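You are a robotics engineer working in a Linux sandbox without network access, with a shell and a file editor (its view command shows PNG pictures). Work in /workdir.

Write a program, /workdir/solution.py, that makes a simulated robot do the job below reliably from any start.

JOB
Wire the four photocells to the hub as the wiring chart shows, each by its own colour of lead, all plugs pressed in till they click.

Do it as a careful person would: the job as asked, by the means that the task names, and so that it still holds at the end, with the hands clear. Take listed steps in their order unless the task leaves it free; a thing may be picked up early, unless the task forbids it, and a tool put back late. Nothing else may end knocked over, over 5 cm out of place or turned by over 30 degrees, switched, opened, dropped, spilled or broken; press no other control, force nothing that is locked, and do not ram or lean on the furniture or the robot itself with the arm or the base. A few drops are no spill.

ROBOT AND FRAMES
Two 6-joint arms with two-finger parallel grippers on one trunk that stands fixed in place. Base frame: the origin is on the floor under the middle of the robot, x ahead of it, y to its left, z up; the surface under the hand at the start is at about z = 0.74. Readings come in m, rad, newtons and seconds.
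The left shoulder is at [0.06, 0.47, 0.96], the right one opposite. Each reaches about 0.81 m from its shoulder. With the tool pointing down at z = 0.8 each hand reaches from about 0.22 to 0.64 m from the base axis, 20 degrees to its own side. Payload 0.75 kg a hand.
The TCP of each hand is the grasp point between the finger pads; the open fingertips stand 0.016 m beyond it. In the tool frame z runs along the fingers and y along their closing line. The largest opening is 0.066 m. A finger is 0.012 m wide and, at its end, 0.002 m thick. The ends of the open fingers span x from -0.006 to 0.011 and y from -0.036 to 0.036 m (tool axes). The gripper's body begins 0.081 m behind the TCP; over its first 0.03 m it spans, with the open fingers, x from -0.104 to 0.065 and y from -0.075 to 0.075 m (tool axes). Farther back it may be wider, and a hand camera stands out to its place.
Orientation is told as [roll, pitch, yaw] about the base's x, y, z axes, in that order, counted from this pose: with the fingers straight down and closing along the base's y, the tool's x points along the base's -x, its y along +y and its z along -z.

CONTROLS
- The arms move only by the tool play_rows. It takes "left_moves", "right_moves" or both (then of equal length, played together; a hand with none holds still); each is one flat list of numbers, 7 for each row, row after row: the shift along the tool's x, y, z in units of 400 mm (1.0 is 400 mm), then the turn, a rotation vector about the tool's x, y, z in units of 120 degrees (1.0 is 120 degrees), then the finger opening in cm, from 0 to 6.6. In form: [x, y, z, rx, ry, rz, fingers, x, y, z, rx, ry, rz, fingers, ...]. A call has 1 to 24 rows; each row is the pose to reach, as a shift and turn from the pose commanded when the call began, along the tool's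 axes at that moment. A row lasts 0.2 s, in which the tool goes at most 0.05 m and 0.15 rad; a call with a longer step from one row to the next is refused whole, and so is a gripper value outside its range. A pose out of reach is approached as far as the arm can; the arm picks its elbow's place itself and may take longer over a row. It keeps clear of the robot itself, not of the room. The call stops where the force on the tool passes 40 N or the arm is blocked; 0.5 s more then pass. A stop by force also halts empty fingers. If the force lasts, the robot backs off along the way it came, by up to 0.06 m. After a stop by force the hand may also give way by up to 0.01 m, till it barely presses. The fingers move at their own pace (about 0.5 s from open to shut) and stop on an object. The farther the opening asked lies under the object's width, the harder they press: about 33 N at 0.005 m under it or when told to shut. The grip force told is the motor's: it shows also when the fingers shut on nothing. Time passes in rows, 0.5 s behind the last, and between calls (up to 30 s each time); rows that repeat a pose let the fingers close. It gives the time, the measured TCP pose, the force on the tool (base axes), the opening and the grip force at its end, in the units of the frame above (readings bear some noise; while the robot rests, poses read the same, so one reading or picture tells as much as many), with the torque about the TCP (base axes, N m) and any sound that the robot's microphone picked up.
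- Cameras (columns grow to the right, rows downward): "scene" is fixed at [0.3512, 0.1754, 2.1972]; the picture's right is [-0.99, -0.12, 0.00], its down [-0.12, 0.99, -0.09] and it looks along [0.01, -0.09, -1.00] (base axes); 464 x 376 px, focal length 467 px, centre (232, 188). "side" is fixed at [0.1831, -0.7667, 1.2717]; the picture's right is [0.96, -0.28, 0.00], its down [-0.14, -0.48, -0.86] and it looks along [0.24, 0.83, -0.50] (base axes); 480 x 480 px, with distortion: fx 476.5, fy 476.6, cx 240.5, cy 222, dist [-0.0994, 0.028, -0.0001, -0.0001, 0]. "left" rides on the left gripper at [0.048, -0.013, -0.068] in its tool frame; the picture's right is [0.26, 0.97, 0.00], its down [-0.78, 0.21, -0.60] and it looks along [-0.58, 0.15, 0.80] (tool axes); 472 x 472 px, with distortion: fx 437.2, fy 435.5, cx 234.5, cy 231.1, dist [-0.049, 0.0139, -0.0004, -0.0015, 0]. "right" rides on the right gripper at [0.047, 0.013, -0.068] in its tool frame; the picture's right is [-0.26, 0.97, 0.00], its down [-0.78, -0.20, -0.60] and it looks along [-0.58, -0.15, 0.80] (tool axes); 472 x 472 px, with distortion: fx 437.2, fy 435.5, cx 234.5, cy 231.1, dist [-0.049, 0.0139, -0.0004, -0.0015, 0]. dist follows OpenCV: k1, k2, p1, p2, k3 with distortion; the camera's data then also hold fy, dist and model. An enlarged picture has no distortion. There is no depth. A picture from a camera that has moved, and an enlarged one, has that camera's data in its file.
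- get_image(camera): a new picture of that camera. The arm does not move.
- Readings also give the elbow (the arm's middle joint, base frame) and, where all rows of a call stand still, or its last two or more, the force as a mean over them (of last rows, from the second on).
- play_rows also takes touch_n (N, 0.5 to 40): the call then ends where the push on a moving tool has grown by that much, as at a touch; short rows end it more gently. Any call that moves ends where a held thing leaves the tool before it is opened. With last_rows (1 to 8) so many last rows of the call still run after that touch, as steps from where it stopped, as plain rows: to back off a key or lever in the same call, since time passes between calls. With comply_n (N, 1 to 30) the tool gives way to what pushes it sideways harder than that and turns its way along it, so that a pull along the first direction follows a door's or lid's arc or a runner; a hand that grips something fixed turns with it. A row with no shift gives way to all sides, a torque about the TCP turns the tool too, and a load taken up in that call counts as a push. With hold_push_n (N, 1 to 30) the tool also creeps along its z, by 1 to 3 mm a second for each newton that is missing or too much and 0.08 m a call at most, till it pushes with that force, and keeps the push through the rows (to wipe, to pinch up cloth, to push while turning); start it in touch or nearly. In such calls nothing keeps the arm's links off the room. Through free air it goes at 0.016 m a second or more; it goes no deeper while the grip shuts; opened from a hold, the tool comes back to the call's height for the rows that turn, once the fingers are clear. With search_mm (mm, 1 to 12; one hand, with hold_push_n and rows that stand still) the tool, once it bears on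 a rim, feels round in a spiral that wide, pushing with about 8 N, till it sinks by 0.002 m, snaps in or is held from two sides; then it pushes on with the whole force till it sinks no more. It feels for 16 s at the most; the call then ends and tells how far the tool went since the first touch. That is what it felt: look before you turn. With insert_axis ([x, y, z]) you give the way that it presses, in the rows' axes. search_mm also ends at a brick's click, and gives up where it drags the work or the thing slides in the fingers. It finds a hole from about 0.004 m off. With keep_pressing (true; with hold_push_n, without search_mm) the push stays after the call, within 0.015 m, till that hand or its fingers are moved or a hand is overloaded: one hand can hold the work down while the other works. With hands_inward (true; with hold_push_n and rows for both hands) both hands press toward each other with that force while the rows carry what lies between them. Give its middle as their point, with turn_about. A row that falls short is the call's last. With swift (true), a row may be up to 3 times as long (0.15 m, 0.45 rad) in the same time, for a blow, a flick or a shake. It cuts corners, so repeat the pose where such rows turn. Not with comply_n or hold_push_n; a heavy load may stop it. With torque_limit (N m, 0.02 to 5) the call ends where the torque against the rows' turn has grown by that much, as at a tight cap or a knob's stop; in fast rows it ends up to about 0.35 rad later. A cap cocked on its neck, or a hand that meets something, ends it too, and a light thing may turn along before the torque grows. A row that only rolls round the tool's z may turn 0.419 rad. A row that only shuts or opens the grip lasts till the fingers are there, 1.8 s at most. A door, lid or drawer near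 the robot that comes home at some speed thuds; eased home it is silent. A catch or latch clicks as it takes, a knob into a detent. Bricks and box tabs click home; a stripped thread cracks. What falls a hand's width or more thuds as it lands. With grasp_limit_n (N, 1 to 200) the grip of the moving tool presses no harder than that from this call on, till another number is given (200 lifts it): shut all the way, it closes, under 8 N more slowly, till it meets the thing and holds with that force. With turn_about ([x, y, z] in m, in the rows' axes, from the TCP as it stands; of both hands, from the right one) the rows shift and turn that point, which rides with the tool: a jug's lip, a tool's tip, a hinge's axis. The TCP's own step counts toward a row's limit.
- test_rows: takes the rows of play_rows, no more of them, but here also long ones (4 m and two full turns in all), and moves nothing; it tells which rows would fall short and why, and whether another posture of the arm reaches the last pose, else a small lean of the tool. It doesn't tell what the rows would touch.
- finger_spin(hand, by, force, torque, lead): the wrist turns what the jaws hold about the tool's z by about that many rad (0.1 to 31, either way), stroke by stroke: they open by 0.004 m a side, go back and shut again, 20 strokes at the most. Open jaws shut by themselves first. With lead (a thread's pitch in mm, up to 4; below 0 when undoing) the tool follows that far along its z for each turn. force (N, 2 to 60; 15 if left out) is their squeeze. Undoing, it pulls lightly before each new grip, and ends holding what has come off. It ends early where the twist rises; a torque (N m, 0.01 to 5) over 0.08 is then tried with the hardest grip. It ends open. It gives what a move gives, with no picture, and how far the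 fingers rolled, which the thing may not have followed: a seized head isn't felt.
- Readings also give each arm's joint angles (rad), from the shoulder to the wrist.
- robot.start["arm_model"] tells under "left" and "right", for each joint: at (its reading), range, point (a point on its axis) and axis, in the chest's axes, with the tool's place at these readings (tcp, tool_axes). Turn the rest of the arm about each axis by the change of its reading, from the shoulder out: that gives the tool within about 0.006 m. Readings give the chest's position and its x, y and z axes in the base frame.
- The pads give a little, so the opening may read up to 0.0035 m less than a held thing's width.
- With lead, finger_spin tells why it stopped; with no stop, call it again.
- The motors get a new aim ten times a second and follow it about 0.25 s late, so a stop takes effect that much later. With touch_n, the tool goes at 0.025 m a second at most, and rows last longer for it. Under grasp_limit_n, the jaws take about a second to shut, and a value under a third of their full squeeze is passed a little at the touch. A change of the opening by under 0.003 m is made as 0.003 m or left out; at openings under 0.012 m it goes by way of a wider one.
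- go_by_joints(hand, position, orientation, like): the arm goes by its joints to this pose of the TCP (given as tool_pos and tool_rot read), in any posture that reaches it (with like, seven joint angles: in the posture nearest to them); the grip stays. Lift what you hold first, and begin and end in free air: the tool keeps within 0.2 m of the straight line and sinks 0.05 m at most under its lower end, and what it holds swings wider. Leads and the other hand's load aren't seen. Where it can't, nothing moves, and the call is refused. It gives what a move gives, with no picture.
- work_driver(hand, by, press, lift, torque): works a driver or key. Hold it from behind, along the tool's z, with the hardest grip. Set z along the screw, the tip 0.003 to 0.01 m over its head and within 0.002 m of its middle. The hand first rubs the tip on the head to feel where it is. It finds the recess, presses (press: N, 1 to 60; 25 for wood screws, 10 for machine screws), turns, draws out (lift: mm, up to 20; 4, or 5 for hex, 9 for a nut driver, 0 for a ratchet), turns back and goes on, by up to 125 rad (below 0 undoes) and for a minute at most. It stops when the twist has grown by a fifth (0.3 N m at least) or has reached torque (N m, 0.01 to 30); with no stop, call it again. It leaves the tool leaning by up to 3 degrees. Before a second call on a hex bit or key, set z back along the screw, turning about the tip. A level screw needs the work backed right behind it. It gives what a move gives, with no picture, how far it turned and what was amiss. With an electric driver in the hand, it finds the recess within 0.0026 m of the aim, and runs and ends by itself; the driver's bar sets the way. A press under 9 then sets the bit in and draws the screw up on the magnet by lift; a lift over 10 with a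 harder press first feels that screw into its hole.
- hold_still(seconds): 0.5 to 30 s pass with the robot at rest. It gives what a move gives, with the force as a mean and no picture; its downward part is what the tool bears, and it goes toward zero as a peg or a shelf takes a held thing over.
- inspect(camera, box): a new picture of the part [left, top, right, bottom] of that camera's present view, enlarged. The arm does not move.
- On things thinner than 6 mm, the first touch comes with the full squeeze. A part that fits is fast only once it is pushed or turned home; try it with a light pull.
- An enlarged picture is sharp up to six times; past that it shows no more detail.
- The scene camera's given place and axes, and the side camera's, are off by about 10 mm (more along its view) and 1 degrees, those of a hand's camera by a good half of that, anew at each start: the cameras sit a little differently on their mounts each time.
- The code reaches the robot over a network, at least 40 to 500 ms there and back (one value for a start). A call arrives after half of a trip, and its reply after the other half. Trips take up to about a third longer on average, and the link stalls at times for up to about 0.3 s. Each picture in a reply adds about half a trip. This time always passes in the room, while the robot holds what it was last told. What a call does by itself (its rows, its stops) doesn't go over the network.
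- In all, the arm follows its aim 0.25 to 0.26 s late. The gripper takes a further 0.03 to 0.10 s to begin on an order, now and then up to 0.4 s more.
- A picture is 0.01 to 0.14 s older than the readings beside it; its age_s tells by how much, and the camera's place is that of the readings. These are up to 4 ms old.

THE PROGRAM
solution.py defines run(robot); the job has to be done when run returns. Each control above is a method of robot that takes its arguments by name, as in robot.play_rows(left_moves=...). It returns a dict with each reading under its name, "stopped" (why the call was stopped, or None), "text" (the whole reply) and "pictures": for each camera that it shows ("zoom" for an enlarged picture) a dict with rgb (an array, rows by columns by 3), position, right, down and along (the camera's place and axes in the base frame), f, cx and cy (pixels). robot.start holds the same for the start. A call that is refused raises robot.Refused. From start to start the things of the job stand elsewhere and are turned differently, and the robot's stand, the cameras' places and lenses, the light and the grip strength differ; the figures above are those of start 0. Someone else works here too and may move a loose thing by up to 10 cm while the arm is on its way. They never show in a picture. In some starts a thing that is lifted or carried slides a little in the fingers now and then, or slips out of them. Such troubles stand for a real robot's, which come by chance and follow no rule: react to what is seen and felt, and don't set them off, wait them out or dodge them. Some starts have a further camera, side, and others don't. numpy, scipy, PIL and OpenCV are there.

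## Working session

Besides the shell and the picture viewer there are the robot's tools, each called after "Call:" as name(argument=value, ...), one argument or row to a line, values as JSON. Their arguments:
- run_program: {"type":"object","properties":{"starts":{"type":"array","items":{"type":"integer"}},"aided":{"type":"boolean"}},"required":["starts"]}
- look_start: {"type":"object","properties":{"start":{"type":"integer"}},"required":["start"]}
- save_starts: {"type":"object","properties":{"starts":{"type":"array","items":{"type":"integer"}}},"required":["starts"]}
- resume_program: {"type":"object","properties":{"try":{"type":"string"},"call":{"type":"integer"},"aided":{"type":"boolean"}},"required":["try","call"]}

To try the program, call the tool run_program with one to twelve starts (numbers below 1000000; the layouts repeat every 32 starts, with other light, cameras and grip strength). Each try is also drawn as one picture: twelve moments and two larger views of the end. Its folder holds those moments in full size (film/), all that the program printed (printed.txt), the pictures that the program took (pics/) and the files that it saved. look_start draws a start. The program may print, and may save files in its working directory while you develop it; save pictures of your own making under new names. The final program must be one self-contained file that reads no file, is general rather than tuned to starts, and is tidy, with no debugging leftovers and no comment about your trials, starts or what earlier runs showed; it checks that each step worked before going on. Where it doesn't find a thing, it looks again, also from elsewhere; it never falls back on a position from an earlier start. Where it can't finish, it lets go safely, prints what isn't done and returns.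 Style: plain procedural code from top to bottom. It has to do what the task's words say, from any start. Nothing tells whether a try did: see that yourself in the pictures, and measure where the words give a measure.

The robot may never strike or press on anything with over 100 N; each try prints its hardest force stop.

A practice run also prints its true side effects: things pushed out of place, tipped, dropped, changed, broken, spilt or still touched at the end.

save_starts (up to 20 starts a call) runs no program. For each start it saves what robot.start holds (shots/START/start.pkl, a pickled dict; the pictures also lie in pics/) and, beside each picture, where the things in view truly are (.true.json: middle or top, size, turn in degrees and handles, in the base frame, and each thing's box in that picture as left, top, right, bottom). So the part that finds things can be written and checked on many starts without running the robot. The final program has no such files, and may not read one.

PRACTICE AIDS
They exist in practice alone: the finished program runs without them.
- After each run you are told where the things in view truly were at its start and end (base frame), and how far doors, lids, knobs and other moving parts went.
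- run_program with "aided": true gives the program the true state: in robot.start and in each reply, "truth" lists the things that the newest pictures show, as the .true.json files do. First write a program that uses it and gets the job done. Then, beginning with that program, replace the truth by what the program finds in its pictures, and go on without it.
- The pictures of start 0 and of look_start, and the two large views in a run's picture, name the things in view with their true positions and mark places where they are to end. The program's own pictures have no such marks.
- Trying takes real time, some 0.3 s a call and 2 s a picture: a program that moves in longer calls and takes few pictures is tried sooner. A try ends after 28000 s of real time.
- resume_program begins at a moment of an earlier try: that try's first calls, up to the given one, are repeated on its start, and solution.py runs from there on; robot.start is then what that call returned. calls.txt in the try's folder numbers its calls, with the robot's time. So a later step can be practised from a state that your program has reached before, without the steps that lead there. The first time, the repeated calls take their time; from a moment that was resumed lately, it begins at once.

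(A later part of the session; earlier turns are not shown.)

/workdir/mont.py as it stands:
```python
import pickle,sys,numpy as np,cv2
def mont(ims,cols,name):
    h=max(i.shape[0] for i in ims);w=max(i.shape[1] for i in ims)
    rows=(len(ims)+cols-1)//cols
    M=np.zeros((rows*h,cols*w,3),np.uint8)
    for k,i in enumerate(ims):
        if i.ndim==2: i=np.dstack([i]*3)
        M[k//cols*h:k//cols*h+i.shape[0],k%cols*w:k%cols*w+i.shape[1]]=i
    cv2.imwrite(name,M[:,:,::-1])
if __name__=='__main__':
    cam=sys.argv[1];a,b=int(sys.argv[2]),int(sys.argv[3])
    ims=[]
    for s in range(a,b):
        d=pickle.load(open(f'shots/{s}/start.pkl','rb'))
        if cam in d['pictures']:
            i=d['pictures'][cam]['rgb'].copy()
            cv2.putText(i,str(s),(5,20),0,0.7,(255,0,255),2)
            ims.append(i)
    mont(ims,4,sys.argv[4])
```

```bash
cd /workdir && cat src/55_plugs.py src/65_room.py
```

```text
# ---------------------------------------------------------------- seeing plugs

# A plug's frame: in the middle of its body, z toward the pin.
PLUG_RADIUS, PLUG_FACE, PLUG_TIP = 0.00628, 0.015, 0.025
LYING_Z, CORD_Z = TABLE_Z + PLUG_RADIUS, TABLE_Z + 0.0025
NECK = 0.055  # how far behind a plug's middle its cord is held
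WORKTOP = ([0.15, -0.75, 0], [0.75, 0.75, 1])

# Spots (along, across) that show the lead's colour, and spots around the plug that don't.
ON_PLUG = np.r_[grid([-0.012, -0.007, -0.002, 0.003], [-0.0045, 0, 0.0045]), grid([-0.017, -0.021, -0.025], [0])]
OFF_PLUG = np.r_[grid([-0.011, -0.003, 0.005, 0.013], [-0.0085, 0.0085]), grid([-0.02, -0.024], [-0.006, 0.006]),
                 grid([0.0205], [-0.003, 0, 0.003]), grid([0.026], [0])]
RIBBED = grid([0.008, 0.012], [-0.004, -0.002, 0, 0.002, 0.004])
ON_CORD = grid(np.arange(-0.01, 0.0101, 0.002), [0])
BESIDE_CORD = grid(np.arange(-0.009, 0.0091, 0.003), np.outer([1, -1], [0.006, 0.009, 0.012, 0.015]).ravel())
FAINT = 0.14  # a thin cord shows less colour than a plug


def plug_outline(eye, colour):
    """Edges of a plug's body and boot, as seen from eye (in the plug's frame)."""
    parts, facing = [], np.arctan2(eye[1], eye[0])
    for r0, z0, r1, z1, count in ((PLUG_RADIUS, -0.013, PLUG_RADIUS, 0.0037, 8), (0.003, -0.024, 0.0036, -0.019, 3)):
        for s in (1, -1):
            out = about_z(facing + s * np.arccos(min(1, r0 / np.hypot(*eye[:2]))))[:, 0]
            parts.append(segment(*[r0 * out + z0 * UP, r1 * out + z1 * UP][::s], count, colour))
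    for z, radius, s in ((PLUG_FACE, 0.00606, 1), (-0.0145, 0.0059, -1)):
        beyond = s * (eye[2] - z) > 0
        angles = facing + np.pi * beyond + np.radians([-64, -55, -46, 46, 55, 64])
        parts.append(arc(z * UP, radius, angles, colour, s if beyond else -s))
    parts.append(arc(0.00475 * UP, PLUG_RADIUS, facing + np.radians(np.linspace(-55, 55, 10)), colour, -1))
    return joined(parts)


def colour_share(view, colour, strong=0.3):
    """From 0 to 1, how surely each pixel has the colour."""
    return np.clip(channel(view, colour) / (strong * (channel(view, "top") + 25)) - 0.25, 0, 1)


def values_at(view, image, centres, axes, spots, unseen):
    """An image's values at spots (along, across) around each of some centres with their axes."""
    across = unit(np.cross(axes, centres - view["pose"][:3, 3]))
    pixels = project(view, centres[:, None] + spots[:, :1] * axes[:, None] + spots[:, 1:] * across[:, None])
    return np.where(in_view(view, pixels, 0), nearest(image, pixels), unseen)


def likeliest_plug(view, colour, centres, axes):
    """Of all these centres with all these axes, the pose that looks most like a plug, and its score (to 1)."""
    share = colour_share(view, colour)
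    centres, axes = np.repeat(centres, len(axes), 0), np.tile(axes, (len(centres), 1))
    on, off, ribbed = [values_at(view, share, centres, axes, spots, unseen).mean(1)
                       for spots, unseen in ((ON_PLUG, 0.3), (OFF_PLUG, 0.1), (RIBBED, 0.3))]
    score = on - off - 0.5 * np.maximum(0, 0.3 - ribbed)
    best = np.argmax(score)
    return frame_along(axes[best], centres[best]), score[best]


def fit_plug(view, colour, T, shift=0.01, tilt=0.3):
    """A plug's exact pose in a near view, and the fit's share."""
    return fit_outline(view, lambda P: plug_outline(apply(inverse(P), view["pose"][:3, 3]), colour), T,
                       [shift] * 3 + [tilt, tilt, 0.001], (9, 6, 4, 3, 3))


def level_directions(count):
    angles = np.arange(count) * 2 * np.pi / count
    return np.column_stack([np.cos(angles), np.sin(angles), 0 * angles])


def thick_spots(view, colour, distance):
    """Pixels in the middle of coloured patches that are thicker than a cord."""
    depth = cv2.distanceTransform(colour_mask(view, colour).astype(np.uint8), cv2.DIST_L2, 5)
    patches, count = ndimage.label(depth > 0.0036 * view["f"] / distance)
    return [np.array(spot[::-1]) for spot in ndimage.center_of_mass(depth, patches, range(1, count + 1))]


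def lying_plugs(view, colour):
    """Poses of the plugs of one colour that lie in a view, as if on the table."""
    eye, span, found = view["pose"][:3, 3], np.arange(-0.009, 0.0091, 0.0015), []
    distance = np.linalg.norm(on_level(view, view["centre"], LYING_Z) - eye)
    for spot in thick_spots(view, colour, distance):
        place = on_level(view, spot, LYING_Z)
        if np.linalg.norm(place - eye) < 2 * distance:
            T, score = likeliest_plug(view, colour, place + grid(span, span, [0]), level_directions(36))
            if score > 0.62 and all(np.linalg.norm(T[:3, 3] - other[:3, 3]) > 0.012 for other in found):
                found.append(T)
    return found


def hanging_plug(view, colour, guess, reach):
    """The pose of the plug that hangs within reach of a guessed pose, or None."""
    eye, span, best = view["pose"][:3, 3], np.arange(-0.006, 0.0061, 0.002), (None, 0.45)
    distance = np.linalg.norm(guess[:3, 3] - eye)
    for spot in thick_spots(view, colour, distance + reach):
        ray = rays(view, spot)
        places = eye + np.linspace(max(0.05, distance - reach), distance + reach, 15)[:, None] * ray
        places = places[np.linalg.norm(places - guess[:3, 3], axis=1) < reach + 0.006]
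        if len(places):
            centres = (places[:, None] + grid(span, 2 * span, [0]) @ view["pose"][:3, :3].T).reshape(-1, 3)
            axes = np.array([turn(lean * ray) @ -UP for lean in np.arange(-1, 1.01, 0.2)])
            best = max(best, likeliest_plug(view, colour, centres, axes), key=lambda found: found[1])
    if best[0] is None:
        return None
    centre, axis = best[0][:3, 3], best[0][:3, 2]
    across = unit(np.cross(axis, centre - eye))
    starts = [frame_along(turn(tilt * across) @ axis, eye + farther * (centre + ahead * axis - eye))
              for tilt in (0, -0.3, 0.3, -0.6, 0.6) for farther in (1, 0.91, 1.09) for ahead in (0, 0.004)]
    T, share = max((fit_plug(view, colour, start) for start in [guess, *starts]),
                   key=lambda fit: fit[1] - 0.1 * angle_between(fit[0][:3, 2], guess[:3, 2]))
    log("hanging", T[:3, 3], T[:3, 2], best[1], share)  #D
    return T if share > 0.55 and T[2, 2] < 0 else None


def lying_cords(view, colour):
    """Frames (z along the cord) of places where a cord of one colour lies with no other cord or plug beside it."""
    share = colour_share(view, colour, FAINT)
    depth = cv2.GaussianBlur(cv2.distanceTransform((share > 0.6).astype(np.uint8), cv2.DIST_L2, 5), (0, 0), 1)
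    ridge = np.argwhere((depth > 0.4) & (depth >= ndimage.maximum_filter(depth, 3) - 0.15))[:, ::-1]
    places = on_level(view, ridge, CORD_Z)
    places = places[np.unique(np.round(places / 0.004), axis=0, return_index=True)[1]]
    places = places[np.all((places > WORKTOP[0]) & (places < WORKTOP[1]), axis=1)]
    if not len(places):
        return []
    directions = level_directions(48)[:24]
    on = np.array([values_at(view, share, places, np.tile(d, (len(places), 1)), ON_CORD, 0).mean(1)
                   for d in directions])
    doubled = np.exp(2j * np.arange(24) * np.pi / 24) @ on ** 4
    axes = np.column_stack([np.cos(np.angle(doubled) / 2), np.sin(np.angle(doubled) / 2), np.zeros(len(places))])
    any_lead = np.max([colour_share(view, name, FAINT if name != colour else 0.2) for name in COLOURS], axis=0)
    alone = values_at(view, any_lead, places, axes, BESIDE_CORD, 0).max(1) < 0.5
    return [frame_along(axis, place) for axis, place, good in zip(axes, places, alone & (on.max(0) > 0.6)) if good]


def neck_of(view, colour, plug, cords):
    """Of these places on a cord, the one that lies a neck's length behind a plug (z toward it), or None."""
    share, boot = colour_share(view, colour, FAINT), apply(plug, -0.026 * UP)
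    for T in sorted(cords, key=lambda T: np.linalg.norm(T[:3, 3] - apply(plug, -NECK * UP))):
        if np.linalg.norm(T[:3, 3] - apply(plug, -NECK * UP)) < 0.018:
            between = values_at(view, share, np.linspace(boot, T[:3, 3], 12), np.tile(plug[:3, 2], (12, 1)),
                                grid([0], [-0.002, 0, 0.002]), 0)
            if between.max(1).min() > 0.3:
                return frame_along(np.sign(T[:3, 2] @ plug[:3, 2]) * T[:3, 2], T[:3, 3])
    return None


def close_outline(eye, colour, with_pin):
    """Edges of a plug that show beside the fingers that hold it, as seen from eye (in the plug's frame)."""
    parts, facing, tint = [], np.arctan2(eye[1], eye[0]), colour + " tint"
    sides = [(0.0066, 0.0065, 0.0066, 0.0125, 5, "any"), (0.0062, -0.0135, 0.0062, -0.009, 3, tint),
             (0.0029, -0.024, 0.00362, -0.018, 5, tint)]
    ends = [(PLUG_FACE, 0.0058, 1, np.linspace(-55, 55, 12), tint),
            (-0.01475, 0.0059, -1, [-66, -58, -50, 50, 58, 66], tint)]
    if with_pin:
        sides.append((0.0028, 0.0175, 0.0028, 0.022, 6, "any"))
        ends.append((0.0247, 0.0012, 1, [-30, 0, 30], "any"))
    for r0, z0, r1, z1, count, name in sides:
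        for s in (1, -1):
            out = about_z(facing + s * np.arccos(min(1, r0 / np.hypot(*eye[:2]))))[:, 0]
            parts.append(segment(*[r0 * out + z0 * UP, r1 * out + z1 * UP][::s], count, name))
    for z, radius, s, angles, name in ends:
        beyond = s * (eye[2] - z) > 0
        parts.append(arc(z * UP, radius, facing + np.pi * beyond + np.radians(angles), name, s if beyond else -s))
    parts.append(arc(0.00452 * UP, 0.0066, facing + np.radians(np.linspace(-55, 55, 14)), tint, -1))
    return joined(parts)


def fit_held_plug(view, colour, guess, free):
    """The pose of a plug that lies between the fingers near a guess, and the fit's share.

    A plug that isn't free has its pin in a socket, and has at most slid along itself.
    """
    def outline_at(T):
        return close_outline(apply(inverse(T), view["pose"][:3, 3]), colour, free)

    found = []
    steps = grid(np.arange(-0.014, 0.0141, 0.0005), np.arange(-3, 4) * 0.003 if free else [0], [-0.0008, 0, 0.0008])
    for tilt in np.radians(np.arange(-32, 33, 8) if free else [-8, 0, 8]):
        T = pose(about_y(tilt) @ guess[:3, :3], guess[:3, 3])
        outline = outline_at(T)
        shifts = steps @ np.array([T[:3, 2], np.cross([0, 1, 0], T[:3, 2]), [0, 1, 0]])
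        found.append(best_shift(view, [part[outline[2] != "any"] for part in outline], T, shifts, 5, 60))
    slack = [0.004 if free else 0.0003] * 2 + [0.004, 0.1, 0.1, 0.001]
    fits = [fit_outline(view, outline_at, T, slack, reaches) for T, _ in sorted(found, key=lambda f: -f[1])[:3]
            for reaches in ((8, 6, 5, 4), (5, 4, 4))]
    return max(fits, key=lambda fit: fit[1])


def held_plug(hand, colour, free=True):
    """Look at the plug between the fingers. Returns its pose in the tool frame."""
    guess = known.held[hand]
    middle = np.clip(project(dict(known.lens[hand], pose=known.mount[hand]), apply(guess, 0.003 * UP)), 155, 316)
    TAG[0] = "held " + colour  #D
    view = as_view(take(hand, [*(middle - 155), *(middle + 155)]), known.balance[hand])
    TAG[0] = ""  #D
    view["pose"] = known.mount[hand]
    T, share = fit_held_plug(view, colour, guess, free)
    log("held", 1e3 * T[:3, 3], T[:3, 2], "tip moved", 1e3 * (apply(T, PLUG_TIP * UP) - apply(guess, PLUG_TIP * UP)), share)  #D
    if share < 0.45:
        raise Trouble(f"the {colour} plug does not show between the fingers")
    known.held[hand] = T
    return T


# ---------------------------------------------------------------- room for the hand

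def box_points(low, high, spacing=0.012):
    return grid(*[np.linspace(a, b, int((b - a) / spacing) + 2) for a, b in zip(low, high)])


# The gripper without its fingers, in the tool frame: rail, motor and wrist, bracket.
GRIPPER = np.r_[box_points([-0.026, -0.075, -0.111], [0.026, 0.075, -0.081]),
                box_points([-0.03, -0.035, -0.22], [0.03, 0.035, -0.111], 0.025),
                box_points([-0.1045, -0.021, -0.115], [-0.03, 0.021, -0.0957], 0.015)]
BRACKET = np.array([-0.1045, 0, -0.0957])
CAMERA_BODY = box_points([-0.012, -0.012, -0.022], [0.012, 0.012, 0])

# Hub, photocells with their rail, and plate, as boxes in the rig's frame.
RIG_BOXES = [([-0.034, -0.125, 0], [0.015, 0.125, 0.027]), ([-0.008, -0.103, 0], [0.008, 0.103, 0.038]),
             ([0.098, -0.15, 0], [0.158, 0.15, 0.05]), ([-0.048, -0.154, -0.008], [0.16, 0.154, 0])] + [
    ([x - 0.009, y - 0.009, 0], [x + 0.009, y + 0.009, z]) for x, y, z in CELLS]
PLATFORM = ([-0.5, -0.7, 0.77], [0.187, 0.7, 0.832])


def hand_points(hand, opening):
    """Points all over a hand, in the tool frame."""
    fingers = [[x, s * (opening / 2 + 0.002 + 0.446 * min(back, 0.05) * out), 0.016 - back]
               for back in np.arange(0, 0.09, 0.01) for s in (1, -1) for out in (0, 1)
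               for x in (-0.002 - 0.351 * back, 0.008 + 0.2 * back)]
    return np.r_[GRIPPER, apply(known.mount[hand], CAMERA_BODY), fingers]


def box_distance(points, low, high):
    beyond = np.maximum(low - points, points - high)
    return np.min(np.linalg.norm(np.maximum(beyond, 0), axis=-1) + np.minimum(beyond.max(-1), 0))


def clearance_from_rig(points, plugged=()):
    boxes = RIG_BOXES + [(SOCKETS[name] - [0.006, 0.006, 0], SOCKETS[name] + [0.006, 0.006, 0.048]) for name in plugged]
    on_rig = apply(inverse(known.rig), points)
    return min(box_distance(on_rig, *box) for box in boxes)


def clearance(points, plugged=()):
    """The least distance of points from the rig, the plugs in it, the chart and the robot's platform."""
    gaps = [clearance_from_rig(points, plugged), box_distance(points, *PLATFORM)]
    if known.chart is not None:
        gaps.append(box_distance(apply(inverse(known.chart), points), *CHART_BOX))
    return min(gaps)


def hands_gap(poses):
    """The least distance between the two hands at these poses."""
    left, right = [apply(poses[hand], hand_points(hand, known.opening[hand])) for hand in SIDE]
    return KDTree(left).query(right)[0].min()


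def ease(hand, T, opening, plugged=()):
    """How well a pose suits the arm and the room: below 0 it won't do, 1 is ample."""
    margin = -strain(hand, T) / 0.35
    if margin < 0:
        return margin
    return min(margin, 1, (clearance(apply(T, hand_points(hand, opening)), plugged) - 0.003) / 0.012)


# ---------------------------------------------------------------- poses for taking and plugging

FINGERTIPS = np.array([[-0.002, 0, 0.016], [0.008, 0, 0.016]])
HANDOVER = np.array([0.32, 0, 0.975])

# A lead is held by a plug, by its neck (the cord just behind a plug) or anywhere on its cord.
# For each: how far behind the plug's middle, how far past it the fingertips reach, and the fingers' lean.
GRIPS = {"plug": (0.004, 0.008, np.radians(38.5)), "neck": (NECK, 0.012, np.radians(15))}
# The leans that may be used on the table, the best first.
LEANS = {"plug": np.radians([34, 28]), "neck": np.radians([15, 0, 30]), "cord": np.radians([15, 0, 30])}


def grasp_pose(place, axis, R, depth):
    """The tool pose with axes R in which the fingertips reach that deep past a place on a plug or cord."""
    inward = unit(R[:, 2] - (R[:, 2] @ axis) * axis)
    corner = max(FINGERTIPS @ R.T, key=lambda c: c @ inward)
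    return pose(R, place + depth * inward - corner)


def lying_grasp(place, grip, lean):
    """The tool pose for a plug or cord on the table, with the camera on the side to which its z points."""
    axis = place[:3, 2]
    R = aim(np.arctan2(-axis[1], -axis[0]), np.pi / 2 + lean)
    behind = GRIPS["plug"][0] if grip == "plug" else 0
    return grasp_pose(place[:3, 3] - behind * axis, axis, R, place[2, 3] - TABLE_Z)


def hanging_grasp(plug, heading, grip):
    """The tool pose for a plug with its pin more or less down, or for its neck."""
    behind, depth, lean = GRIPS[grip]
    axis = plug[:3, 2] if grip == "plug" else unit(plug[:3, 2] - 0.3 * UP)
    R = swing(-UP, axis) @ aim(heading, lean)
    R = R @ about_y(min(0, np.radians(56) + np.arcsin(R[2, 2])))
    if -np.arcsin(R[2, 2]) > np.radians(41):  # the bracket would meet the cord: let it pass beside it
        forward, left, _ = about_z(np.arctan2(R[1, 2], R[0, 2])).T
        aside = R @ BRACKET @ left
        R = turn(-np.copysign(max(0, 0.038 - abs(aside)), aside) / 0.14 * forward) @ R
    return grasp_pose(plug[:3, 3] - behind * axis, axis, R, depth)


USUAL_HOLD = inverse(hanging_grasp(frame_along(-UP), 0, "plug")) @ frame_along(-UP)


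def upright_pose(held, tip, heading):
    """The tool pose in which the held plug points down with its tip at a place."""
    R = aim(heading, np.pi / 2 - np.arctan2(held[0, 2], held[2, 2]))
    R = swing(R @ held[:3, 2], -UP) @ R
    return pose(R, tip - R @ apply(held, PLUG_TIP * UP))


def best_heading(hand, rate, inward=0.6):
    """The heading that rates best, with a liking for one turned that far inward, and its rating."""
    rated = [(heading, rate(heading)) for heading in np.radians(np.arange(-110, 111, 5))]
    return max(rated, key=lambda r: r[1] - 0.2 * abs(r[0] + inward * SIDE[hand]))


def plug_in_heading(hand, socket, held, plugged):
    def rate(heading):
        home = upright_pose(held, socket_place(socket) - 0.01 * UP, heading)
        return min(ease(hand, home, 0.024, plugged), -strain(hand, shifted(home, 0.1 * UP)) / 0.25,
                   clearance(apply(home, line_of_sight), plugged) / 0.012)

    line_of_sight = np.linspace(known.mount[hand][:3, 3], apply(held, -0.01 * UP), 12)[:-3]
    return best_heading(hand, rate)


def carrying_pose(hand, place):
    """The tool pose in which a hand holds a lead out at a place for the other hand."""
    def at(heading):
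        return pose(aim(heading, GRIPS["neck"][2]), place)

    bearing = abs(np.arctan2(*(place - shoulder(hand))[1::-1]))
    return at(best_heading(hand, lambda h: min(1, -strain(hand, at(h)) / 0.35), max(1.2, bearing + 0.35))[0])


def escort_pose(hand, plugging, lean):
    """The pose for the hand that holds one end while the other hand, at a pose, holds the other end's plug.

    It keeps ahead of that hand, lean off the vertical, so that the cord can't catch behind the gripper.
    """
    plug, heading = apply(plugging, known.held[other(hand)][:3, 3]), np.arctan2(*plugging[1::-1, 2])
    poses = {aside: carrying_pose(hand, plug + 0.28 * about_z(heading + aside * SIDE[hand]) @ about_y(lean) @ UP)
             for aside in np.radians([0, 20, 40, 60, 80])}
    wish = np.clip(np.radians(60) + heading * -SIDE[hand], 0.3, 1.0)
    return poses[max(poses, key=lambda aside: min(0.6, ease(hand, poses[aside], 0)) - 0.3 * abs(aside - wish))]
```

```bash
cd /workdir && cat src/70_steps.py
```

```text
# ---------------------------------------------------------------- taking hold of leads

def rise(hand, z):
    if tool(hand)[2, 3] < z - 0.01:
        move_by(hand, (z - tool(hand)[2, 3]) * UP)


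def backed_off(T, back, up=0.0):
    return shifted(T, up * UP - back * T[:3, 2])


def park(hand):
    rise(hand, 0.98)
    known.opening[hand] = OPEN
    move(hand, park_pose(hand))


def let_go(hand, opening=0.03):
    """Open the fingers and draw them off the lead."""
    known.grip[hand] = None
    set_fingers(hand, opening)
    move(hand, backed_off(tool(hand), 0.07), 0.02)


def check_grip(hand):
    """Make sure that a hand still has what it took."""
    log("grip", hand, known.grip[hand], 1e3 * width(hand), known.last[hand + "_grip_force"])  #D
    if known.grip[hand] and width(hand) < 0.0003:
        known.grip[hand] = None
        raise Trouble(f"the {hand} hand has lost the lead")
    if known.grip[hand] == "plug" and width(hand) < 0.009:
        known.grip[hand] = "cord"
        raise Trouble(f"the {hand} hand holds the cord instead of the plug")


def close_on(hand, thing, grip):
    """Shut the fingers on a plug or cord, which they bring to the middle between them."""
    set_fingers(hand, 0)
    seen = inverse(tool(hand)) @ thing
    known.grip[hand] = grip
    known.held[hand] = frame_along(seen[:3, 2] * [1, 0, 1], seen[:3, 3] * [1, 0, 1])
    check_grip(hand)


def places_to_hold(view, colour):
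    """(grip, frame, how good) for the places at which a lead that lies in a view could be held."""
    plugs = [T for T in lying_plugs(view, colour) if clearance(T[None, :3, 3]) > 0.01]
    cords = [T for T in lying_cords(view, colour) if clearance(T[None, :3, 3]) > 0.004]
    necks = [neck_of(view, colour, plug, cords) for plug in plugs]
    places = [("plug", T, 1) for T in plugs] + [("neck", T, 1) for T in necks if T is not None]
    for T in cords[::3]:
        from_end = min([np.linalg.norm(T[:3, 3] - plug[:3, 3]) for plug in plugs], default=0.1)
        places += [("cord", frame_along(s * T[:3, 2], T[:3, 3]), -4 * from_end) for s in (1, -1)]
    return places


def ways_to_pick(view, colour, wanted):
    """The ways to take a lead in a view off the table; wanted tells what each (hand, grip) is worth."""
    ways = []
    for grip, place, merit in places_to_hold(view, colour):
        for hand in SIDE:
            for lean in LEANS[grip] if (hand, grip) in wanted else []:
                grasp = lying_grasp(place, grip, lean)
                room = min(ease(hand, grasp, 0.026, known.seated), -strain(hand, shifted(grasp, 0.1 * UP)) / 0.2)
                if room > 0.1:
                    rating = min(room, 0.6) + merit + wanted[hand, grip] - abs(lean - LEANS[grip][0])
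                    ways.append(SimpleNamespace(rating=rating, hand=hand, grip=grip, place=place, grasp=grasp))
                if room > 0.6:
                    break
    return ways


def table_views():
    return [scene_view(np.array([0.4, y, TABLE_Z]), 0.55) for y in (0.42, 0, -0.42)]


def find_lead(colour, wanted):
    """The best way to pick up a lead, or None. The scene camera looks first, then the hands' cameras."""
    ways = [way for view in table_views() for way in ways_to_pick(view, colour, wanted)]
    for hand in SIDE:
        if not ways:
            for x, y in ((0.36, 0.55), (0.22, 0.55), (0.22, 0.3), (0.36, 0.3), (0.24, 0.06)):
                move(hand, pose(aim(-0.3 * SIDE[hand], 1.85), [x, y * SIDE[hand], 1.0]))
                ways += ways_to_pick(hand_view(hand), colour, wanted)
            park(hand)
    return max(ways, key=lambda way: way.rating, default=None)


def pick_up(colour, way, wanted):
    """Take a lead off the table, after a close look at it."""
    hand, planned = way.hand, way
    log("pick", hand, way.grip, way.place[:3, 3], way.place[:3, 2], way.rating)  #D
    above = shifted(way.grasp, 0.04 * way.place[:3, 2] * (way.grip != "plug") + 0.09 * UP)
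    move(hand, shifted(above, 0.1 * UP))
    move(hand, above)
    ways = ways_to_pick(hand_view(hand), colour, {key: worth for key, worth in wanted.items() if key[0] == hand})
    if not ways:
        raise Trouble(f"the {colour} lead is no longer where it was")
    way = max(ways, key=lambda w: w.rating - 5 * np.linalg.norm(w.place[:3, 2:] - planned.place[:3, 2:]))
    log("pick", hand, way.grip, way.place[:3, 3], way.place[:3, 2], way.rating)  #D
    known.opening[hand] = 0.028 if way.grip == "plug" else 0.022
    move(hand, shifted(way.grasp, 0.07 * UP))
    settle(hand, shifted(way.grasp, 0.016 * UP), 0.002, 3)
    for depth in (0, 0.002):
        move(hand, shifted(way.grasp, -depth * UP), 0.005)
        log("pick error", tool(hand)[:3, 3] - way.grasp[:3, 3], known.last[hand + "_ft_force"])  #D
    close_on(hand, way.place, way.grip)
    move_by(hand, 0.06 * UP, 0.015)
    snap(hand, tag="picked")  #D
    check_grip(hand)


def room_to_take(hand, plug, heading, holding):
    """How well a hand can take a plug that hangs under the other hand at a pose (as ease tells)."""
    grasp = hanging_grasp(plug, heading, "plug")
    return min(hands_gap({hand: grasp, other(hand): holding}) / 0.025,
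               *[ease(hand, backed_off(grasp, back), OPEN, known.seated) for back in (0, 0.1)])


def wait_for_plug(hand, plug, reach, holding):
    """Put an empty hand where it sees all within reach of an expected plug. Returns its heading."""
    known.opening[hand] = OPEN
    heading, _ = best_heading(hand, lambda h: room_to_take(hand, plug, h, holding))
    rise(hand, 0.95)
    move(hand, shifted(hanging_grasp(plug, heading, "plug"), 0.02 * UP - (0.06 + reach) * about_z(heading)[:, 0]))
    return heading


def still_plug(hand, colour, guess, reach, within):
    """Watch the plug that hangs within reach of a guess till it is still. Returns its pose, or None."""
    seen = []
    for look in range(14):
        rest(0.6)
        check_grip(other(hand))
        plug = hanging_plug(hand_view(hand), colour, guess, reach)
        if plug is not None:
            seen.append(plug)
        if len(seen) > 1 and np.linalg.norm(seen[-1][:3, 3] - seen[-2][:3, 3]) < within:
            return seen[-1]
        if look > 2 * len(seen) + 1:
            break
    return None


def take_hanging(hand, colour, plug, heading, grip):
    """Close in on a hanging plug, looking again on the way, and take it or its neck."""
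    forward = about_z(heading)[:, 0]
    known.opening[hand] = 0.046
    for back in (0.05, 0.025, 0.025):
        settle(hand, shifted(hanging_grasp(plug, heading, "plug"), -back * forward), 0.003, 2)
        before, plug = plug, still_plug(hand, colour, plug, 0.035, 0.0025)
        if plug is None:
            raise Trouble(f"the hanging {colour} plug is out of sight")
        if back < 0.03 and np.linalg.norm(plug[:3, 3] - before[:3, 3]) < 0.005:
            break
    log("drop", known.grip[other(hand)], tool(other(hand))[:3, 3] - plug[:3, 3])  #D
    grasp = hanging_grasp(plug, heading, grip)
    if grip == "neck":
        move(hand, shifted(grasp, -0.03 * forward))
    settle(hand, grasp, 0.0015, 3)
    snap(hand, tag="to close")  #D
    log("gap", hands_gap({name: tool(name) for name in SIDE}))  #D
    close_on(hand, plug, grip)


def take_far_end(hand, colour, grip):
    """The other hand lifts the lead till its far plug hangs free, and this hand takes that end."""
    holder, expected = other(hand), frame_along(-UP, HANDOVER)
    drops = [0.31, 0.22, 0.38] if known.grip[holder] == "cord" else [0.375, 0.29, 0.2]
    rise(holder, 0.95)
    carry(holder, carrying_pose(holder, np.array([0.33, tool(holder)[1, 3], HANDOVER[2] + drops[0]])))
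    heading = wait_for_plug(hand, expected, 0.075, tool(holder))
    for drop in drops:
        carry(holder, carrying_pose(holder, HANDOVER + [-0.02, 0.03 * SIDE[holder], drop]))
        plug = still_plug(hand, colour, expected, 0.085, 0.006)
        if plug is not None:
            if known.grip[holder] == "neck" and tool(holder)[2, 3] - plug[2, 3] < 0.335:
                known.grip[holder] = "cord"
            take_hanging(hand, colour, plug, heading, grip)
            return
    raise Trouble(f"no {colour} plug hangs in view")


def turn_to_offer(hand, plug, heading):
    """How the other hand is to turn so that the plug under it is upright and this hand has room to take it."""
    now, upright = tool(other(hand)), turn_of(swing(plug[:3, 2], -UP))

    def rate(R):
        holding = pose(R @ now[:3, :3], now[:3, 3])
        turned = holding @ inverse(now) @ plug
        room = min(0.6, ease(other(hand), holding, 0, known.seated), room_to_take(hand, turned, heading, holding))
        return room - 0.7 * max(0.15, angle_between(turned[:3, 2], -UP)) - 0.1 * np.linalg.norm(turn_of(R))

    return max((about_z(yaw) @ turn(share * upright) for yaw in np.arange(-3, 4) * 0.2 for share in (0, 0.5, 1)),
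               key=rate)


def take_near_end(hand, colour, socket):
    """Take the plug that hangs under the other hand, of a lead whose far end already sits in a socket."""
    holder, away = other(hand), (HANDOVER - socket_place(socket)) * [1, 1, 0]
    place = socket_place(socket) + unit(away) * min(0.18, np.linalg.norm(away))
    place[2] = HANDOVER[2]
    expected, holding = frame_along(-UP, place), carrying_pose(holder, place + NECK * UP)
    heading = wait_for_plug(hand, expected, 0.05, holding)
    rise(holder, 1.0)
    move(holder, carrying_pose(holder, (socket_place(socket) + place) * [0.5, 0.5, 0] + 1.1 * UP))
    carry(holder, holding)
    for turns_left in (2, 1, 0):
        plug = still_plug(hand, colour, expected, 0.065, 0.004)
        if plug is None:
            known.grip[holder] = "cord"
            raise Trouble(f"no {colour} plug hangs in view")
        R = turn_to_offer(hand, plug, heading)
        log("offer", np.degrees(heading), np.degrees(turn_of(R)).round(), room_to_take(hand, plug, heading, tool(holder)))  #D
        if not turns_left or np.allclose(R, np.eye(3)):
            break
        carry(holder, pose(R @ tool(holder)[:3, :3], tool(holder)[:3, 3]))
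    take_hanging(hand, colour, plug, heading, "plug")


def put_below(hand):
    """Of two hands that hold a lead, bring this one below the other.

    They face each other all the way, so that the cord can't catch behind a gripper.
    """
    apart = tool(hand)[:3, 3] - tool(other(hand))[:3, 3]
    if apart[2] > 0:
        half = min(0.14, 0.45 * np.linalg.norm(apart))
        middle = HANDOVER + (0.375 - half) * UP
        for angle in np.radians([45, 90, 135, 160]):
            out = half * np.array([0, SIDE[hand] * np.sin(angle), np.cos(angle)])
            glide({hand: carrying_pose(hand, middle + out), other(hand): carrying_pose(other(hand), middle - out)})
            TAG[0] = "swap"; scene_view(middle, 0.5); TAG[0] = ""  #D


def lay_down(hand, socket=None):
    """Lay a lead on the table: beside the rig if its other end sits in a socket, else on the hand's own side."""
    near = np.array([0.38, 0.33 * SIDE[hand], TABLE_Z]) if socket is None else socket_place(socket)
    spots = near * [1, 1, 0] + grid(np.arange(-0.21, 0.1, 0.03), np.arange(-0.24, 0.25, 0.03), [PLATE_Z])
    poses = [pose(aim(heading * -SIDE[hand], 0.8), spot + 0.045 * UP)
             for spot in spots if clearance(spot[None]) > 0.04 for heading in (0.3, 0.8, 1.3)]
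    T = max(poses, key=lambda T: min(0.4, ease(hand, T, 0.03, known.seated)) - 2 * np.linalg.norm(T[:3, 3] - near))
    if socket is None:
        carry(hand, carrying_pose(hand, T[:3, 3] + [0, 0.1 * SIDE[hand], 0.45]))
    else:
        move(hand, shifted(T, [-0.04, 0, 0.16]), 0.02)
    move(hand, T, 0.02)
    let_go(hand)
    park(hand)


def unplug(hand, colour, socket):
    """Pull a plug out of its socket again."""
    plugged = [name for name in known.seated if name != socket]
    plug = frame_along(-UP, socket_place(socket) + PLUG_FACE * UP)
    grasp = hanging_grasp(plug, plug_in_heading(hand, socket, USUAL_HOLD, plugged)[0], "plug")
    known.opening[hand] = 0.026
    move(hand, backed_off(grasp, 0.05, 0.1))
    move(hand, backed_off(grasp, 0.04))
    move(hand, backed_off(grasp, 0.01), 0.01)
    settle(hand, grasp)
    close_on(hand, plug, "plug")
    pops = known.sounds["pop"]
    bear_on(hand, known.held[hand][:3, 3], -np.arange(8, 35, 2), lambda _: known.sounds["pop"] > pops)
    if known.sounds["pop"] == pops:
        known.grip[hand] = None
        raise Trouble(f"the {colour} plug does not come out of {socket}")
    del known.seated[socket]
    move_by(hand, 0.03 * UP, 0.01)
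```

```bash
cd /workdir && cat src/75_plugging.py src/80_job.py; cat exp/dbg.py exp/job.py exp/e16.py
```

```text
# ---------------------------------------------------------------- plugging in

IN_HOLE = 0.0033  # a pin that stands on a socket's rim gets less deep than this
OFFSETS = 0.001 * np.array([(0, 0), (0, 0), (2.2, 0), (-2.2, 0), (0, 2.2), (0, -2.2), (4, 1), (-4, -1)])


def pin_depth(hand, socket):
    return socket_place(socket)[2] - apply(tool(hand) @ known.held[hand], PLUG_TIP * UP)[2]


def pin_in_hole(hand, socket):
    miss = apply(tool(hand) @ known.held[hand], PLUG_TIP * UP) - socket_place(socket)
    log("no click", 1e3 * miss)  #D
    return pin_depth(hand, socket) > IN_HOLE and np.hypot(*miss[:2]) < 0.005


def press(hand, point, forces, hopeless):
    """Press down ever harder till there is a click or it is hopeless(force). Tells whether it clicked."""
    clicks = known.sounds["snap"]

    def done(force):
        log("  press", force, (1e3 * (apply(tool(hand), point) - first)).round(1), known.last[hand + "_ft_force"], known.last.get("heard"))  #D
        return known.sounds["snap"] > clicks or hopeless(force)

    first = apply(tool(hand), point)  #D
    bear_on(hand, point, forces, done)
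    return known.sounds["snap"] > clicks


def press_by_boot(hand, socket):
    """Press a plug that is part way in by its boot, where the fingers can't slide down it. Tells if it clicked."""
    corner, before = FINGERTIPS[1], tool(hand)
    plug, R = before @ known.held[hand], before[:3, :3]
    boot = socket_place(socket) + (PLUG_TIP + PLUG_FACE + 0.002 - pin_depth(hand, socket)) * UP
    goal = pose(R, boot + 0.005 * unit(R[:, 2] * [1, 1, 0]) - R @ corner)
    known.grip[hand] = None
    set_fingers(hand, 0.02)
    move(hand, shifted(goal, 0.003 * UP), 0.01)
    settle(hand, goal, 0.001)
    set_fingers(hand, 0)
    log("boot", 1e3 * width(hand))  #D
    snap(hand, tag="boot")  #D
    if width(hand) > 0.003 and press(hand, corner, np.arange(8, 33, 4),
                                     lambda _: apply(tool(hand), corner)[2] < boot[2] - 0.012):
        return True
    set_fingers(hand, 0.024)
    settle(hand, before)
    close_on(hand, plug, "plug")
    return False


def clear_socket(hand, colour, socket, heading):
    """Draw the pin out of a socket, and with it brush off any cord that lies there."""
    bear_on(hand, known.held[hand][:3, 3], -np.arange(4, 29, 4), lambda _: pin_depth(hand, socket) < 0)
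    place = socket_place(socket)
    move(hand, upright_pose(known.held[hand], place + 0.022 * UP, heading), 0.01)
    check_grip(hand)
    held = held_plug(hand, colour)
    for out in 0.018 * level_directions(6):
        stroke = [upright_pose(held, place + step, heading)
                  for step in (0.0015 * UP, out + 0.0015 * UP, out - 0.006 * UP, out + 0.01 * UP, 0.01 * UP)]
        if ease(hand, stroke[2], 0.012, known.seated) > 0:
            settle(hand, stroke[0])
            look(hand, place, socket)  #D
            for T in stroke[1:]:
                move(hand, T, 0.008)


def try_socket(hand, colour, socket, heading, offset):
    """Lower the held plug onto a socket, offset (ahead, left) from its middle, and press. Tells if it clicked."""
    place = socket_place(socket) + about_z(heading)[:, :2] @ offset
    move(hand, upright_pose(known.held[hand], place + 0.022 * UP, heading), 0.015)
    check_grip(hand)
    held = held_plug(hand, colour)
    tip = apply(held, PLUG_TIP * UP)
    move(hand, upright_pose(held, place + 0.011 * UP, heading))
    settle(hand, upright_pose(held, place + 0.005 * UP, heading), 0.001, 4)
    log("tip error", 1e3 * (apply(tool(hand), tip) - place))  #D
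    look(hand, place, socket)  #D
    clicks = known.sounds["snap"]
    for height in (0.001, -0.003):
        move(hand, upright_pose(held, place + height * UP, heading), 0.002)
        log("tip error", 1e3 * (apply(tool(hand), tip) - place), known.last[hand + "_ft_force"])  #D
    if known.sounds["snap"] > clicks or press(hand, tip, (4, 8, 11, 14, 17, 20, 20), lambda force: (
            force > 7 and not IN_HOLE < pin_depth(hand, socket) < 0.013)):
        return True
    check_grip(hand)
    held_plug(hand, colour, free=False)
    return False


def plug_in(hand, colour, socket):
    """Press the held plug into a socket till it clicks; the other hand follows if it holds the lead too."""
    held, place, helper = known.held[hand], socket_place(socket), other(hand)
    heading, rating = plug_in_heading(hand, socket, held, known.seated)
    log("plug in", hand, socket, np.degrees(heading), rating)  #D
    for tip, lean in ((place * [1, 1, 0] + (PLATE_Z + 0.17) * UP, 0.7), (place + 0.022 * UP, 0.6)):
        goals = {hand: upright_pose(held, tip, heading)}
        if known.grip[helper]:
            goals[helper] = escort_pose(helper, goals[hand], lean)
        glide(goals, 0.025)
    misses = jams = 0
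    while not try_socket(hand, colour, socket, heading, OFFSETS[misses]):
        if not pin_in_hole(hand, socket):
            misses += 1
            move_by(hand, 0.012 * UP, 0.005)
        elif jams and press_by_boot(hand, socket):
            break
        else:
            jams += 1
            clear_socket(hand, colour, socket, heading)
        if misses == len(OFFSETS) or jams == 4:
            raise Trouble(f"the {colour} plug does not go into {socket}")
    known.seated[socket] = colour
    log("CLICK", socket, OFFSETS[misses], jams)  #D
    let_go(hand, 0.024)


# ---------------------------------------------------------------- the job

ROUNDS = 4  # how often the work on one lead is begun at the most


def fitness(hand, sockets):
    """How well a hand reaches all these sockets, one after the other."""
    return min(plug_in_heading(hand, socket, USUAL_HOLD, [*known.seated, *sockets[:k]])[1]
               for k, socket in enumerate(sockets))


def holds_well(hand, colour, socket):
    """Whether a hand holds its plug so that it can press it into a socket."""
    held = held_plug(hand, colour)
    reach = max(np.cross(FINGERTIPS - held[:3, 3], held[:3, 2])[:, 1])
    rating = plug_in_heading(hand, socket, held, known.seated)[1]
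    log("hold", reach, rating)  #D
    return rating > 0.1 and reach > 0.003


def first_end_step(colour, socket, able):
    """With both ends free: one hand that is able is to hold a plug, and the other the neck of the other plug."""
    holders = [hand for hand in SIDE if known.grip[hand]]
    plugger = next((hand for hand in able if known.grip[hand] == "plug"), None)
    if plugger and known.grip[other(plugger)] == "neck":
        put_below(plugger)
        if holds_well(plugger, colour, socket):
            plug_in(plugger, colour, socket)
        else:
            let_go(plugger)
    elif len(holders) == 2:
        loser = other(plugger) if plugger else max(SIDE, key=lambda hand: (known.grip[hand] != "neck", hand in able))
        put_below(loser)
        let_go(loser)
    elif holders:
        free = other(holders[0])
        take_far_end(free, colour, "plug" if free in able and not plugger else "neck")
    else:
        wanted = {(hand, grip): 0.4 * (other(hand) in able) for hand in SIDE for grip in ("neck", "cord")}
        wanted.update({(hand, "plug"): 0.3 for hand in able})
        way = find_lead(colour, wanted)
        if way is None:
            raise Trouble(f"the {colour} lead is nowhere to be picked up")
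        pick_up(colour, way, wanted)


def second_end_step(colour, filled, socket, able):
    """With one end in its socket: a hand that is able is to hold the other plug."""
    holders = [hand for hand in SIDE if known.grip[hand]]
    plugger = next((hand for hand in able if known.grip[hand] == "plug"), None)
    if plugger and known.grip[other(plugger)]:
        loser = other(plugger) if holds_well(plugger, colour, socket) else plugger
        let_go(loser)
        park(loser)
    elif plugger:
        plug_in(plugger, colour, socket)
    elif len(holders) == 2:
        let_go(able[0])
    elif holders and other(holders[0]) in able and known.grip[holders[0]] == "neck":
        take_near_end(other(holders[0]), colour, filled)
    elif holders:
        lay_down(holders[0], filled)
    else:
        wanted = {way: 0 for hand in able for way in ((hand, "plug"), (other(hand), "neck"))}
        way = find_lead(colour, wanted)
        if way is None:
            unplug(max(SIDE, key=lambda hand: fitness(hand, [filled])), colour, filled)
        else:
            pick_up(colour, way, wanted)


def recover():
    """After a trouble: see what the hands still hold, and clear the empty ones away."""
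    rest()
    for hand in SIDE:
        with suppress(Trouble):
            check_grip(hand)
    for hand in SIDE:
        if not known.grip[hand] and np.linalg.norm(tool(hand)[:3, 3] - park_pose(hand)[:3, 3]) > 0.05:
            let_go(hand)
            park(hand)


def wire(colour, sockets):
    """Join two sockets with the lead of one colour, a step at a time as things stand."""
    troubles = 0
    for _ in range(24):
        empty = [socket for socket in sockets if socket not in known.seated]
        if not empty:
            return
        rated = {hand: fitness(hand, empty) for hand in SIDE}
        able = [hand for hand in sorted(SIDE, key=rated.get, reverse=True)
                if rated[hand] >= min(0.35, max(rated.values()))]
        log("STEP", colour, able, known.grip, empty)  #D
        try:
            if len(empty) == 2:
                first_end_step(colour, empty[0], able)
            else:
                second_end_step(colour, sockets[empty[0] == sockets[0]], empty[0], able)
        except Trouble as trouble:
            log("TROUBLE", trouble)  #D
            shot("trouble", 0.8)  #D
            troubles += 1
            if troubles == 3:
                raise
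            recover()
    raise Trouble(f"no end to the work on the {colour} lead")


def clear_hands(sockets=()):
    """Put down the lead for these sockets if a hand still holds it, and park the hands."""
    filled = next((socket for socket in sockets if socket in known.seated), None)
    with suppress(Trouble):
        recover()
        holders = sorted((hand for hand in SIDE if known.grip[hand]), key=lambda hand: tool(hand)[2, 3])
        for hand in holders[:-1]:
            let_go(hand)
            park(hand)
        for hand in holders[-1:]:
            lay_down(hand, filled)
    for hand in SIDE:
        with suppress(Trouble):
            if known.grip[hand]:
                let_go(hand)
            park(hand)


def check_seated():
    """Look whether every plug that has clicked still stands in its socket; one that doesn't is to be done again."""
    view = scene_view(apply(known.rig, [0.05, 0, 0]), 0.45)
    body = grid([-0.004, 0, 0.004], [-0.004, 0, 0.004], [0.016, 0.022, 0.028])
    for socket, colour in list(known.seated.items()):
        if nearest(colour_share(view, colour), project(view, socket_place(socket) + body)).mean() < 0.08:
            log("PULLED", socket)  #D
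            del known.seated[socket]


def nearest_lead(colours):
    """Of these leads the one that lies nearest to the rig, where it would be most in the way."""
    views = table_views()
    return min(colours, key=lambda colour: min([clearance_from_rig(place[None, :3, 3]) for view in views
                                                for _, place, _ in places_to_hold(view, colour)], default=1))


def run(robot):
    begin(robot)
    try:
        survey()
        wiring = read_chart()
    except Trouble as trouble:
        clear_hands()
        print(f"Nothing is wired: {trouble}.")
        return
    show_calibration(); save_state("state0.pkl")  #D
    rounds = Counter()
    while True:
        check_seated()
        unwired = [colour for colour in COLOURS if not known.seated.keys() >= set(wiring[colour])]
        fewest = min([rounds[colour] for colour in unwired], default=ROUNDS)
        if fewest == ROUNDS:
            break
        colour = nearest_lead([colour for colour in unwired if rounds[colour] == fewest])
        rounds[colour] += 1
        try:
            wire(colour, wiring[colour])
        except Trouble as trouble:
            print(f"The {colour} lead is put down again: {trouble}.")
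        clear_hands(wiring[colour])
    for colour in unwired:
        print(f"Not done: the {colour} lead from {wiring[colour][0]} to {wiring[colour][1]}.")
    if not unwired:
        log("ALL DONE")  #D
        print("All four photocells are wired; each plug clicked home.")


# ======== development helpers (not part of the final program)
import pickle, time, os
np.set_printoptions(precision=4, suppress=True, linewidth=200)
LOG = []
def truth(name, r=None):
    return [t for t in (r or known.last).get('truth', []) if t['name'] == name]
def true_plugs(c, r=None):
    out = []
    for t in truth(c + ' plug', r):
        yaw, tilt = np.radians([t.get('yaw', 0), t.get('tilt', 0)])
        out.append((np.array(t['centre']), t.get('yaw'), t.get('tilt')))
    return out
def say(h, tag=''):
    r = known.last; T = tool(h)
    print(tag, r['time_s'], T[:3, 3], 'z', T[:3, 2].round(3), 'F', r[h + '_ft_force'], 'w', r[h + '_width'], r[h + '_grip_force'], r['stopped'] or '')
def extra(r=None):
    r = r or known.last
    log('   ', {k: v for k, v in r.items() if k not in ('text', 'truth', 'pictures', 'time_s', 'stopped') and not k.startswith(('left_', 'right_', 'chest')) and 'joints allow' not in k})
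def snap(cam, box=None, tag=''):
    r = known.robot.inspect(camera=cam, box=[int(b) for b in box]) if box is not None else known.robot.get_image(camera=cam)
    p = r['pictures']['zoom' if box is not None else cam]
    LOG.append(dict(cam=cam, tag=tag, pic=p, truth=r.get('truth'), tool={h: tool(h) for h in SIDE}, width={h: width(h) for h in SIDE}))
    return r
def around(cam, X, size, tag=''):
    c = known.cams[cam]; d = np.array(X) - c['position']; z = d @ c['along']
    u = c['cx'] + c['f'] * (d @ c['right']) / z; v = c['cy'] + c['f'] * (d @ c['down']) / z
    H, W = c['rgb'].shape[:2]
    u = np.clip(u, size / 2, W - size / 2); v = np.clip(v, size / 2, H - size / 2)
    return snap(cam, [u - size / 2, v - size / 2, u + size / 2, v + size / 2], tag)
def dump():
    pickle.dump(LOG, open('log.pkl', 'wb'))
    save_state()
def save_state(name='state.pkl'):
    pickle.dump({k: v for k, v in vars(known).items() if k not in ('robot',)}, open(name, 'wb'))
def show_calibration():
    log('rig', known.rig[:3, 3], turn_of(known.rig[:3, :3])[2], 'rms', calibrate(), 'sightings', len(known.sightings))
    for h in SIDE: log(h, np.degrees(known.offsets[h]).round(2), known.mount[h][:3, 3])
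def resume(robot, path):
    vars(known).update(pickle.load(open(path, 'rb')))
    known.robot = robot
    rest()
OUT = open('trace.txt', 'w')
def log(*a):
    print(round(known.last['time_s']), *[np.round(x, 3) if isinstance(x, float) else x for x in a], file=OUT, flush=True)

TAG = ['']
_take = take
def take(camera, box=None):
    p = _take(camera, box)
    LOG.append(dict(cam=camera, tag=TAG[0], pic=dict(p, rgb=cv2.imencode('.png', p['rgb'])[1]), t=known.last['time_s'], tool={h: tool(h) for h in SIDE},
                    width={h: width(h) for h in SIDE}, held=dict(getattr(known, 'held', {})), seated=dict(known.seated)))
    return p
def snap(cam, tag=''):
    TAG[0]=tag; take(cam); TAG[0]=''
def look(h,place,tag):
    u=np.clip(project(dict(known.lens[h],pose=tool(h)@known.mount[h]),place+0.006*UP),80,390)
    TAG[0]='look '+tag; take(h,[*(u-80),*(u+80)]); TAG[0]=''
def shot(tag,span=0.45):
    TAG[0]='shot '+tag; scene_view(apply(known.rig,[0.05,0,0]),span); TAG[0]=''

STEPS = []
_log = log
def log(*a):
    _log(*a)
    if a and a[0] in ('STEP', 'plug in', 'MARK'):
        STEPS.append(pickle.loads(pickle.dumps({k: v for k, v in vars(known).items() if k not in ('robot', 'lens', 'scene', 'last', 'sightings')} | dict(t=known.last['time_s']))))
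        pickle.dump(STEPS, open('steps.pkl', 'wb'))
def resume_step(robot, run):
    """state0.pkl plus the last step's state before the moment resumed"""
    vars(known).update(pickle.load(open(f'/workdir/runs/{run}/state0.pkl', 'rb')))
    known.robot = robot; r = robot.hold_still(seconds=0.5)
    vars(known).update([s for s in pickle.load(open(f'/workdir/runs/{run}/steps.pkl', 'rb')) if s['t'] <= r['time_s']][-1])
    keep(r); save_state('state0.pkl')
_run = run
def run(robot):
    try:
        _run(robot)
    except Exception as e:
        import traceback; traceback.print_exc(file=OUT); print('CRASH',repr(e))
    finally:
        dump()
CASES = {348: ('025_start10', lambda: plug_in('right', 'green', 'WIDE')), 492: ('025_start6', lambda: (wire('blue', 'PUSHER', 'port 6')))}
def run(robot):
    try:
        name, act = CASES[min(CASES, key=lambda t: abs(t - robot.start['time_s']))]
        resume_step(robot, name); act(); shot('end')
    except Exception as e:
        import traceback; traceback.print_exc(file=OUT); print('FAILED',repr(e))
    finally:
        dump()
```

```bash
cd /workdir && cat at.py lg.py dev.py; cat runs/029_start17/trace.txt; cat runs/029_start17/printed.txt | head -20; python at.py 5 029_start17:0:400 
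```

```text
# at.py COLS RUN:t0:t1[:cam/tag substring] ... -> tmp/a.png of pictures taken in those time spans
import sys
exec(open('dev.py').read())
ims=[]
for a in sys.argv[2:]:
    run,t0,t1,*sel=a.split(':'); L=logs(run)
    for i,e in enumerate(L):
        if float(t0)<=round(e['t'])<=float(t1) and (not sel or sel[0] in e['cam']+'/'+e['tag']):
            s=float(os.environ.get('S',0.6)); im=cv2.resize(np.clip(e['pic']['rgb']*float(os.environ.get('G',1.2)),0,255).astype('u1'),(int(472*s),int(472*s)),interpolation=cv2.INTER_AREA)
            cv2.putText(im,f"{run[9:]} #{i} {e['tag']} t{e['t']:.0f}",(4,im.shape[0]-6),0,.42,(255,0,255),1);ims.append(im)
mont(ims[:24],int(sys.argv[1]),'tmp/a.png')
# lg.py COLS RUN [index | tag-substring ...] [RUN ...]   (a RUN contains '_start'); S=0.7 scales
import sys
exec(open('dev.py').read())
ims=[];A=sys.argv[2:]
for k,a in enumerate(A):
    if '_start' in a:
        L=logs(a);name=a[4:]
        if k==len(A)-1: print(' '.join(f"{i}:{e['cam'][0]}{'/'+e['tag'] if e['tag'] else ''}@{e.get('t',0):.0f}" for i,e in enumerate(L) if i>20))
        continue
    for i in ([int(a)%len(L)] if a.lstrip('-').isdigit() else [i for i,e in enumerate(L) if a in e['cam']+':'+e['tag']]):
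        s=float(os.environ.get('S',0.7)); im=cv2.resize(np.clip(L[i]['pic']['rgb']*float(os.environ.get('G',1.2)),0,255).astype('u1'),None,fx=s,fy=s,interpolation=cv2.INTER_AREA)
        cv2.putText(im,f"{name} {i} {L[i]['tag']} {L[i].get('t',0):.0f}",(4,im.shape[0]-6),0,.45,(255,0,255),1);ims.append(im)
if ims: mont(ims,int(sys.argv[1]),'tmp/a.png')
import glob,pickle,json,time
for f in sorted(glob.glob('/workdir/src/*.py')): exec(compile(open(f).read(),f,'exec'))
from mont import mont
np.set_printoptions(precision=4,suppress=True,linewidth=220)
def rtool(h,r): return pose(Rotation.from_euler('xyz',r[h+'_tool_rot']).as_matrix()@FINGERS_DOWN,r[h+'_tool_pos'])
def draw(view,T,outline,im=None,k=1,col=(255,0,255)):
    if im is None: im=cv2.resize(np.clip(view['rgb'],0,255).astype('u1'),None,fx=k,fy=k,interpolation=cv2.INTER_CUBIC)
    px,n=edge_pixels(view,T,outline[0],outline[1])
    for p,d in zip((px+.5)*k-.5,n):
        if np.abs(p).max()<5000:
            cv2.line(im,tuple(np.round(p*16).astype(int)),tuple(np.round((p+3*d)*16).astype(int)),(0,255,255),1,cv2.LINE_AA,4)
            cv2.circle(im,tuple(np.round(p*16).astype(int)),14,col,-1,cv2.LINE_AA,4)
    return im
def logs(run):
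    L=pickle.load(open(f'/workdir/runs/{run}/log.pkl','rb'))
    for e in L:
        if e['pic']['rgb'].ndim<3: e['pic']['rgb']=cv2.imdecode(e['pic']['rgb'],1)
    return L
def state(run): vars(known).update(pickle.load(open(f'/workdir/runs/{run}/state.pkl','rb')))
def log(*a): print(*a)
TAG=['']
import os
if os.path.exists('/workdir/tmp/a.png'): os.remove('/workdir/tmp/a.png')
10 rig scene [0.3809 0.1404 0.747 ] 0.752
82 scene [-0.0127  0.0067 -0.0061] 0.793
212 grip left None 66.0 0.2
212 grip right None 66.0 0.0
Nothing is wired: the chart can't be read.
```

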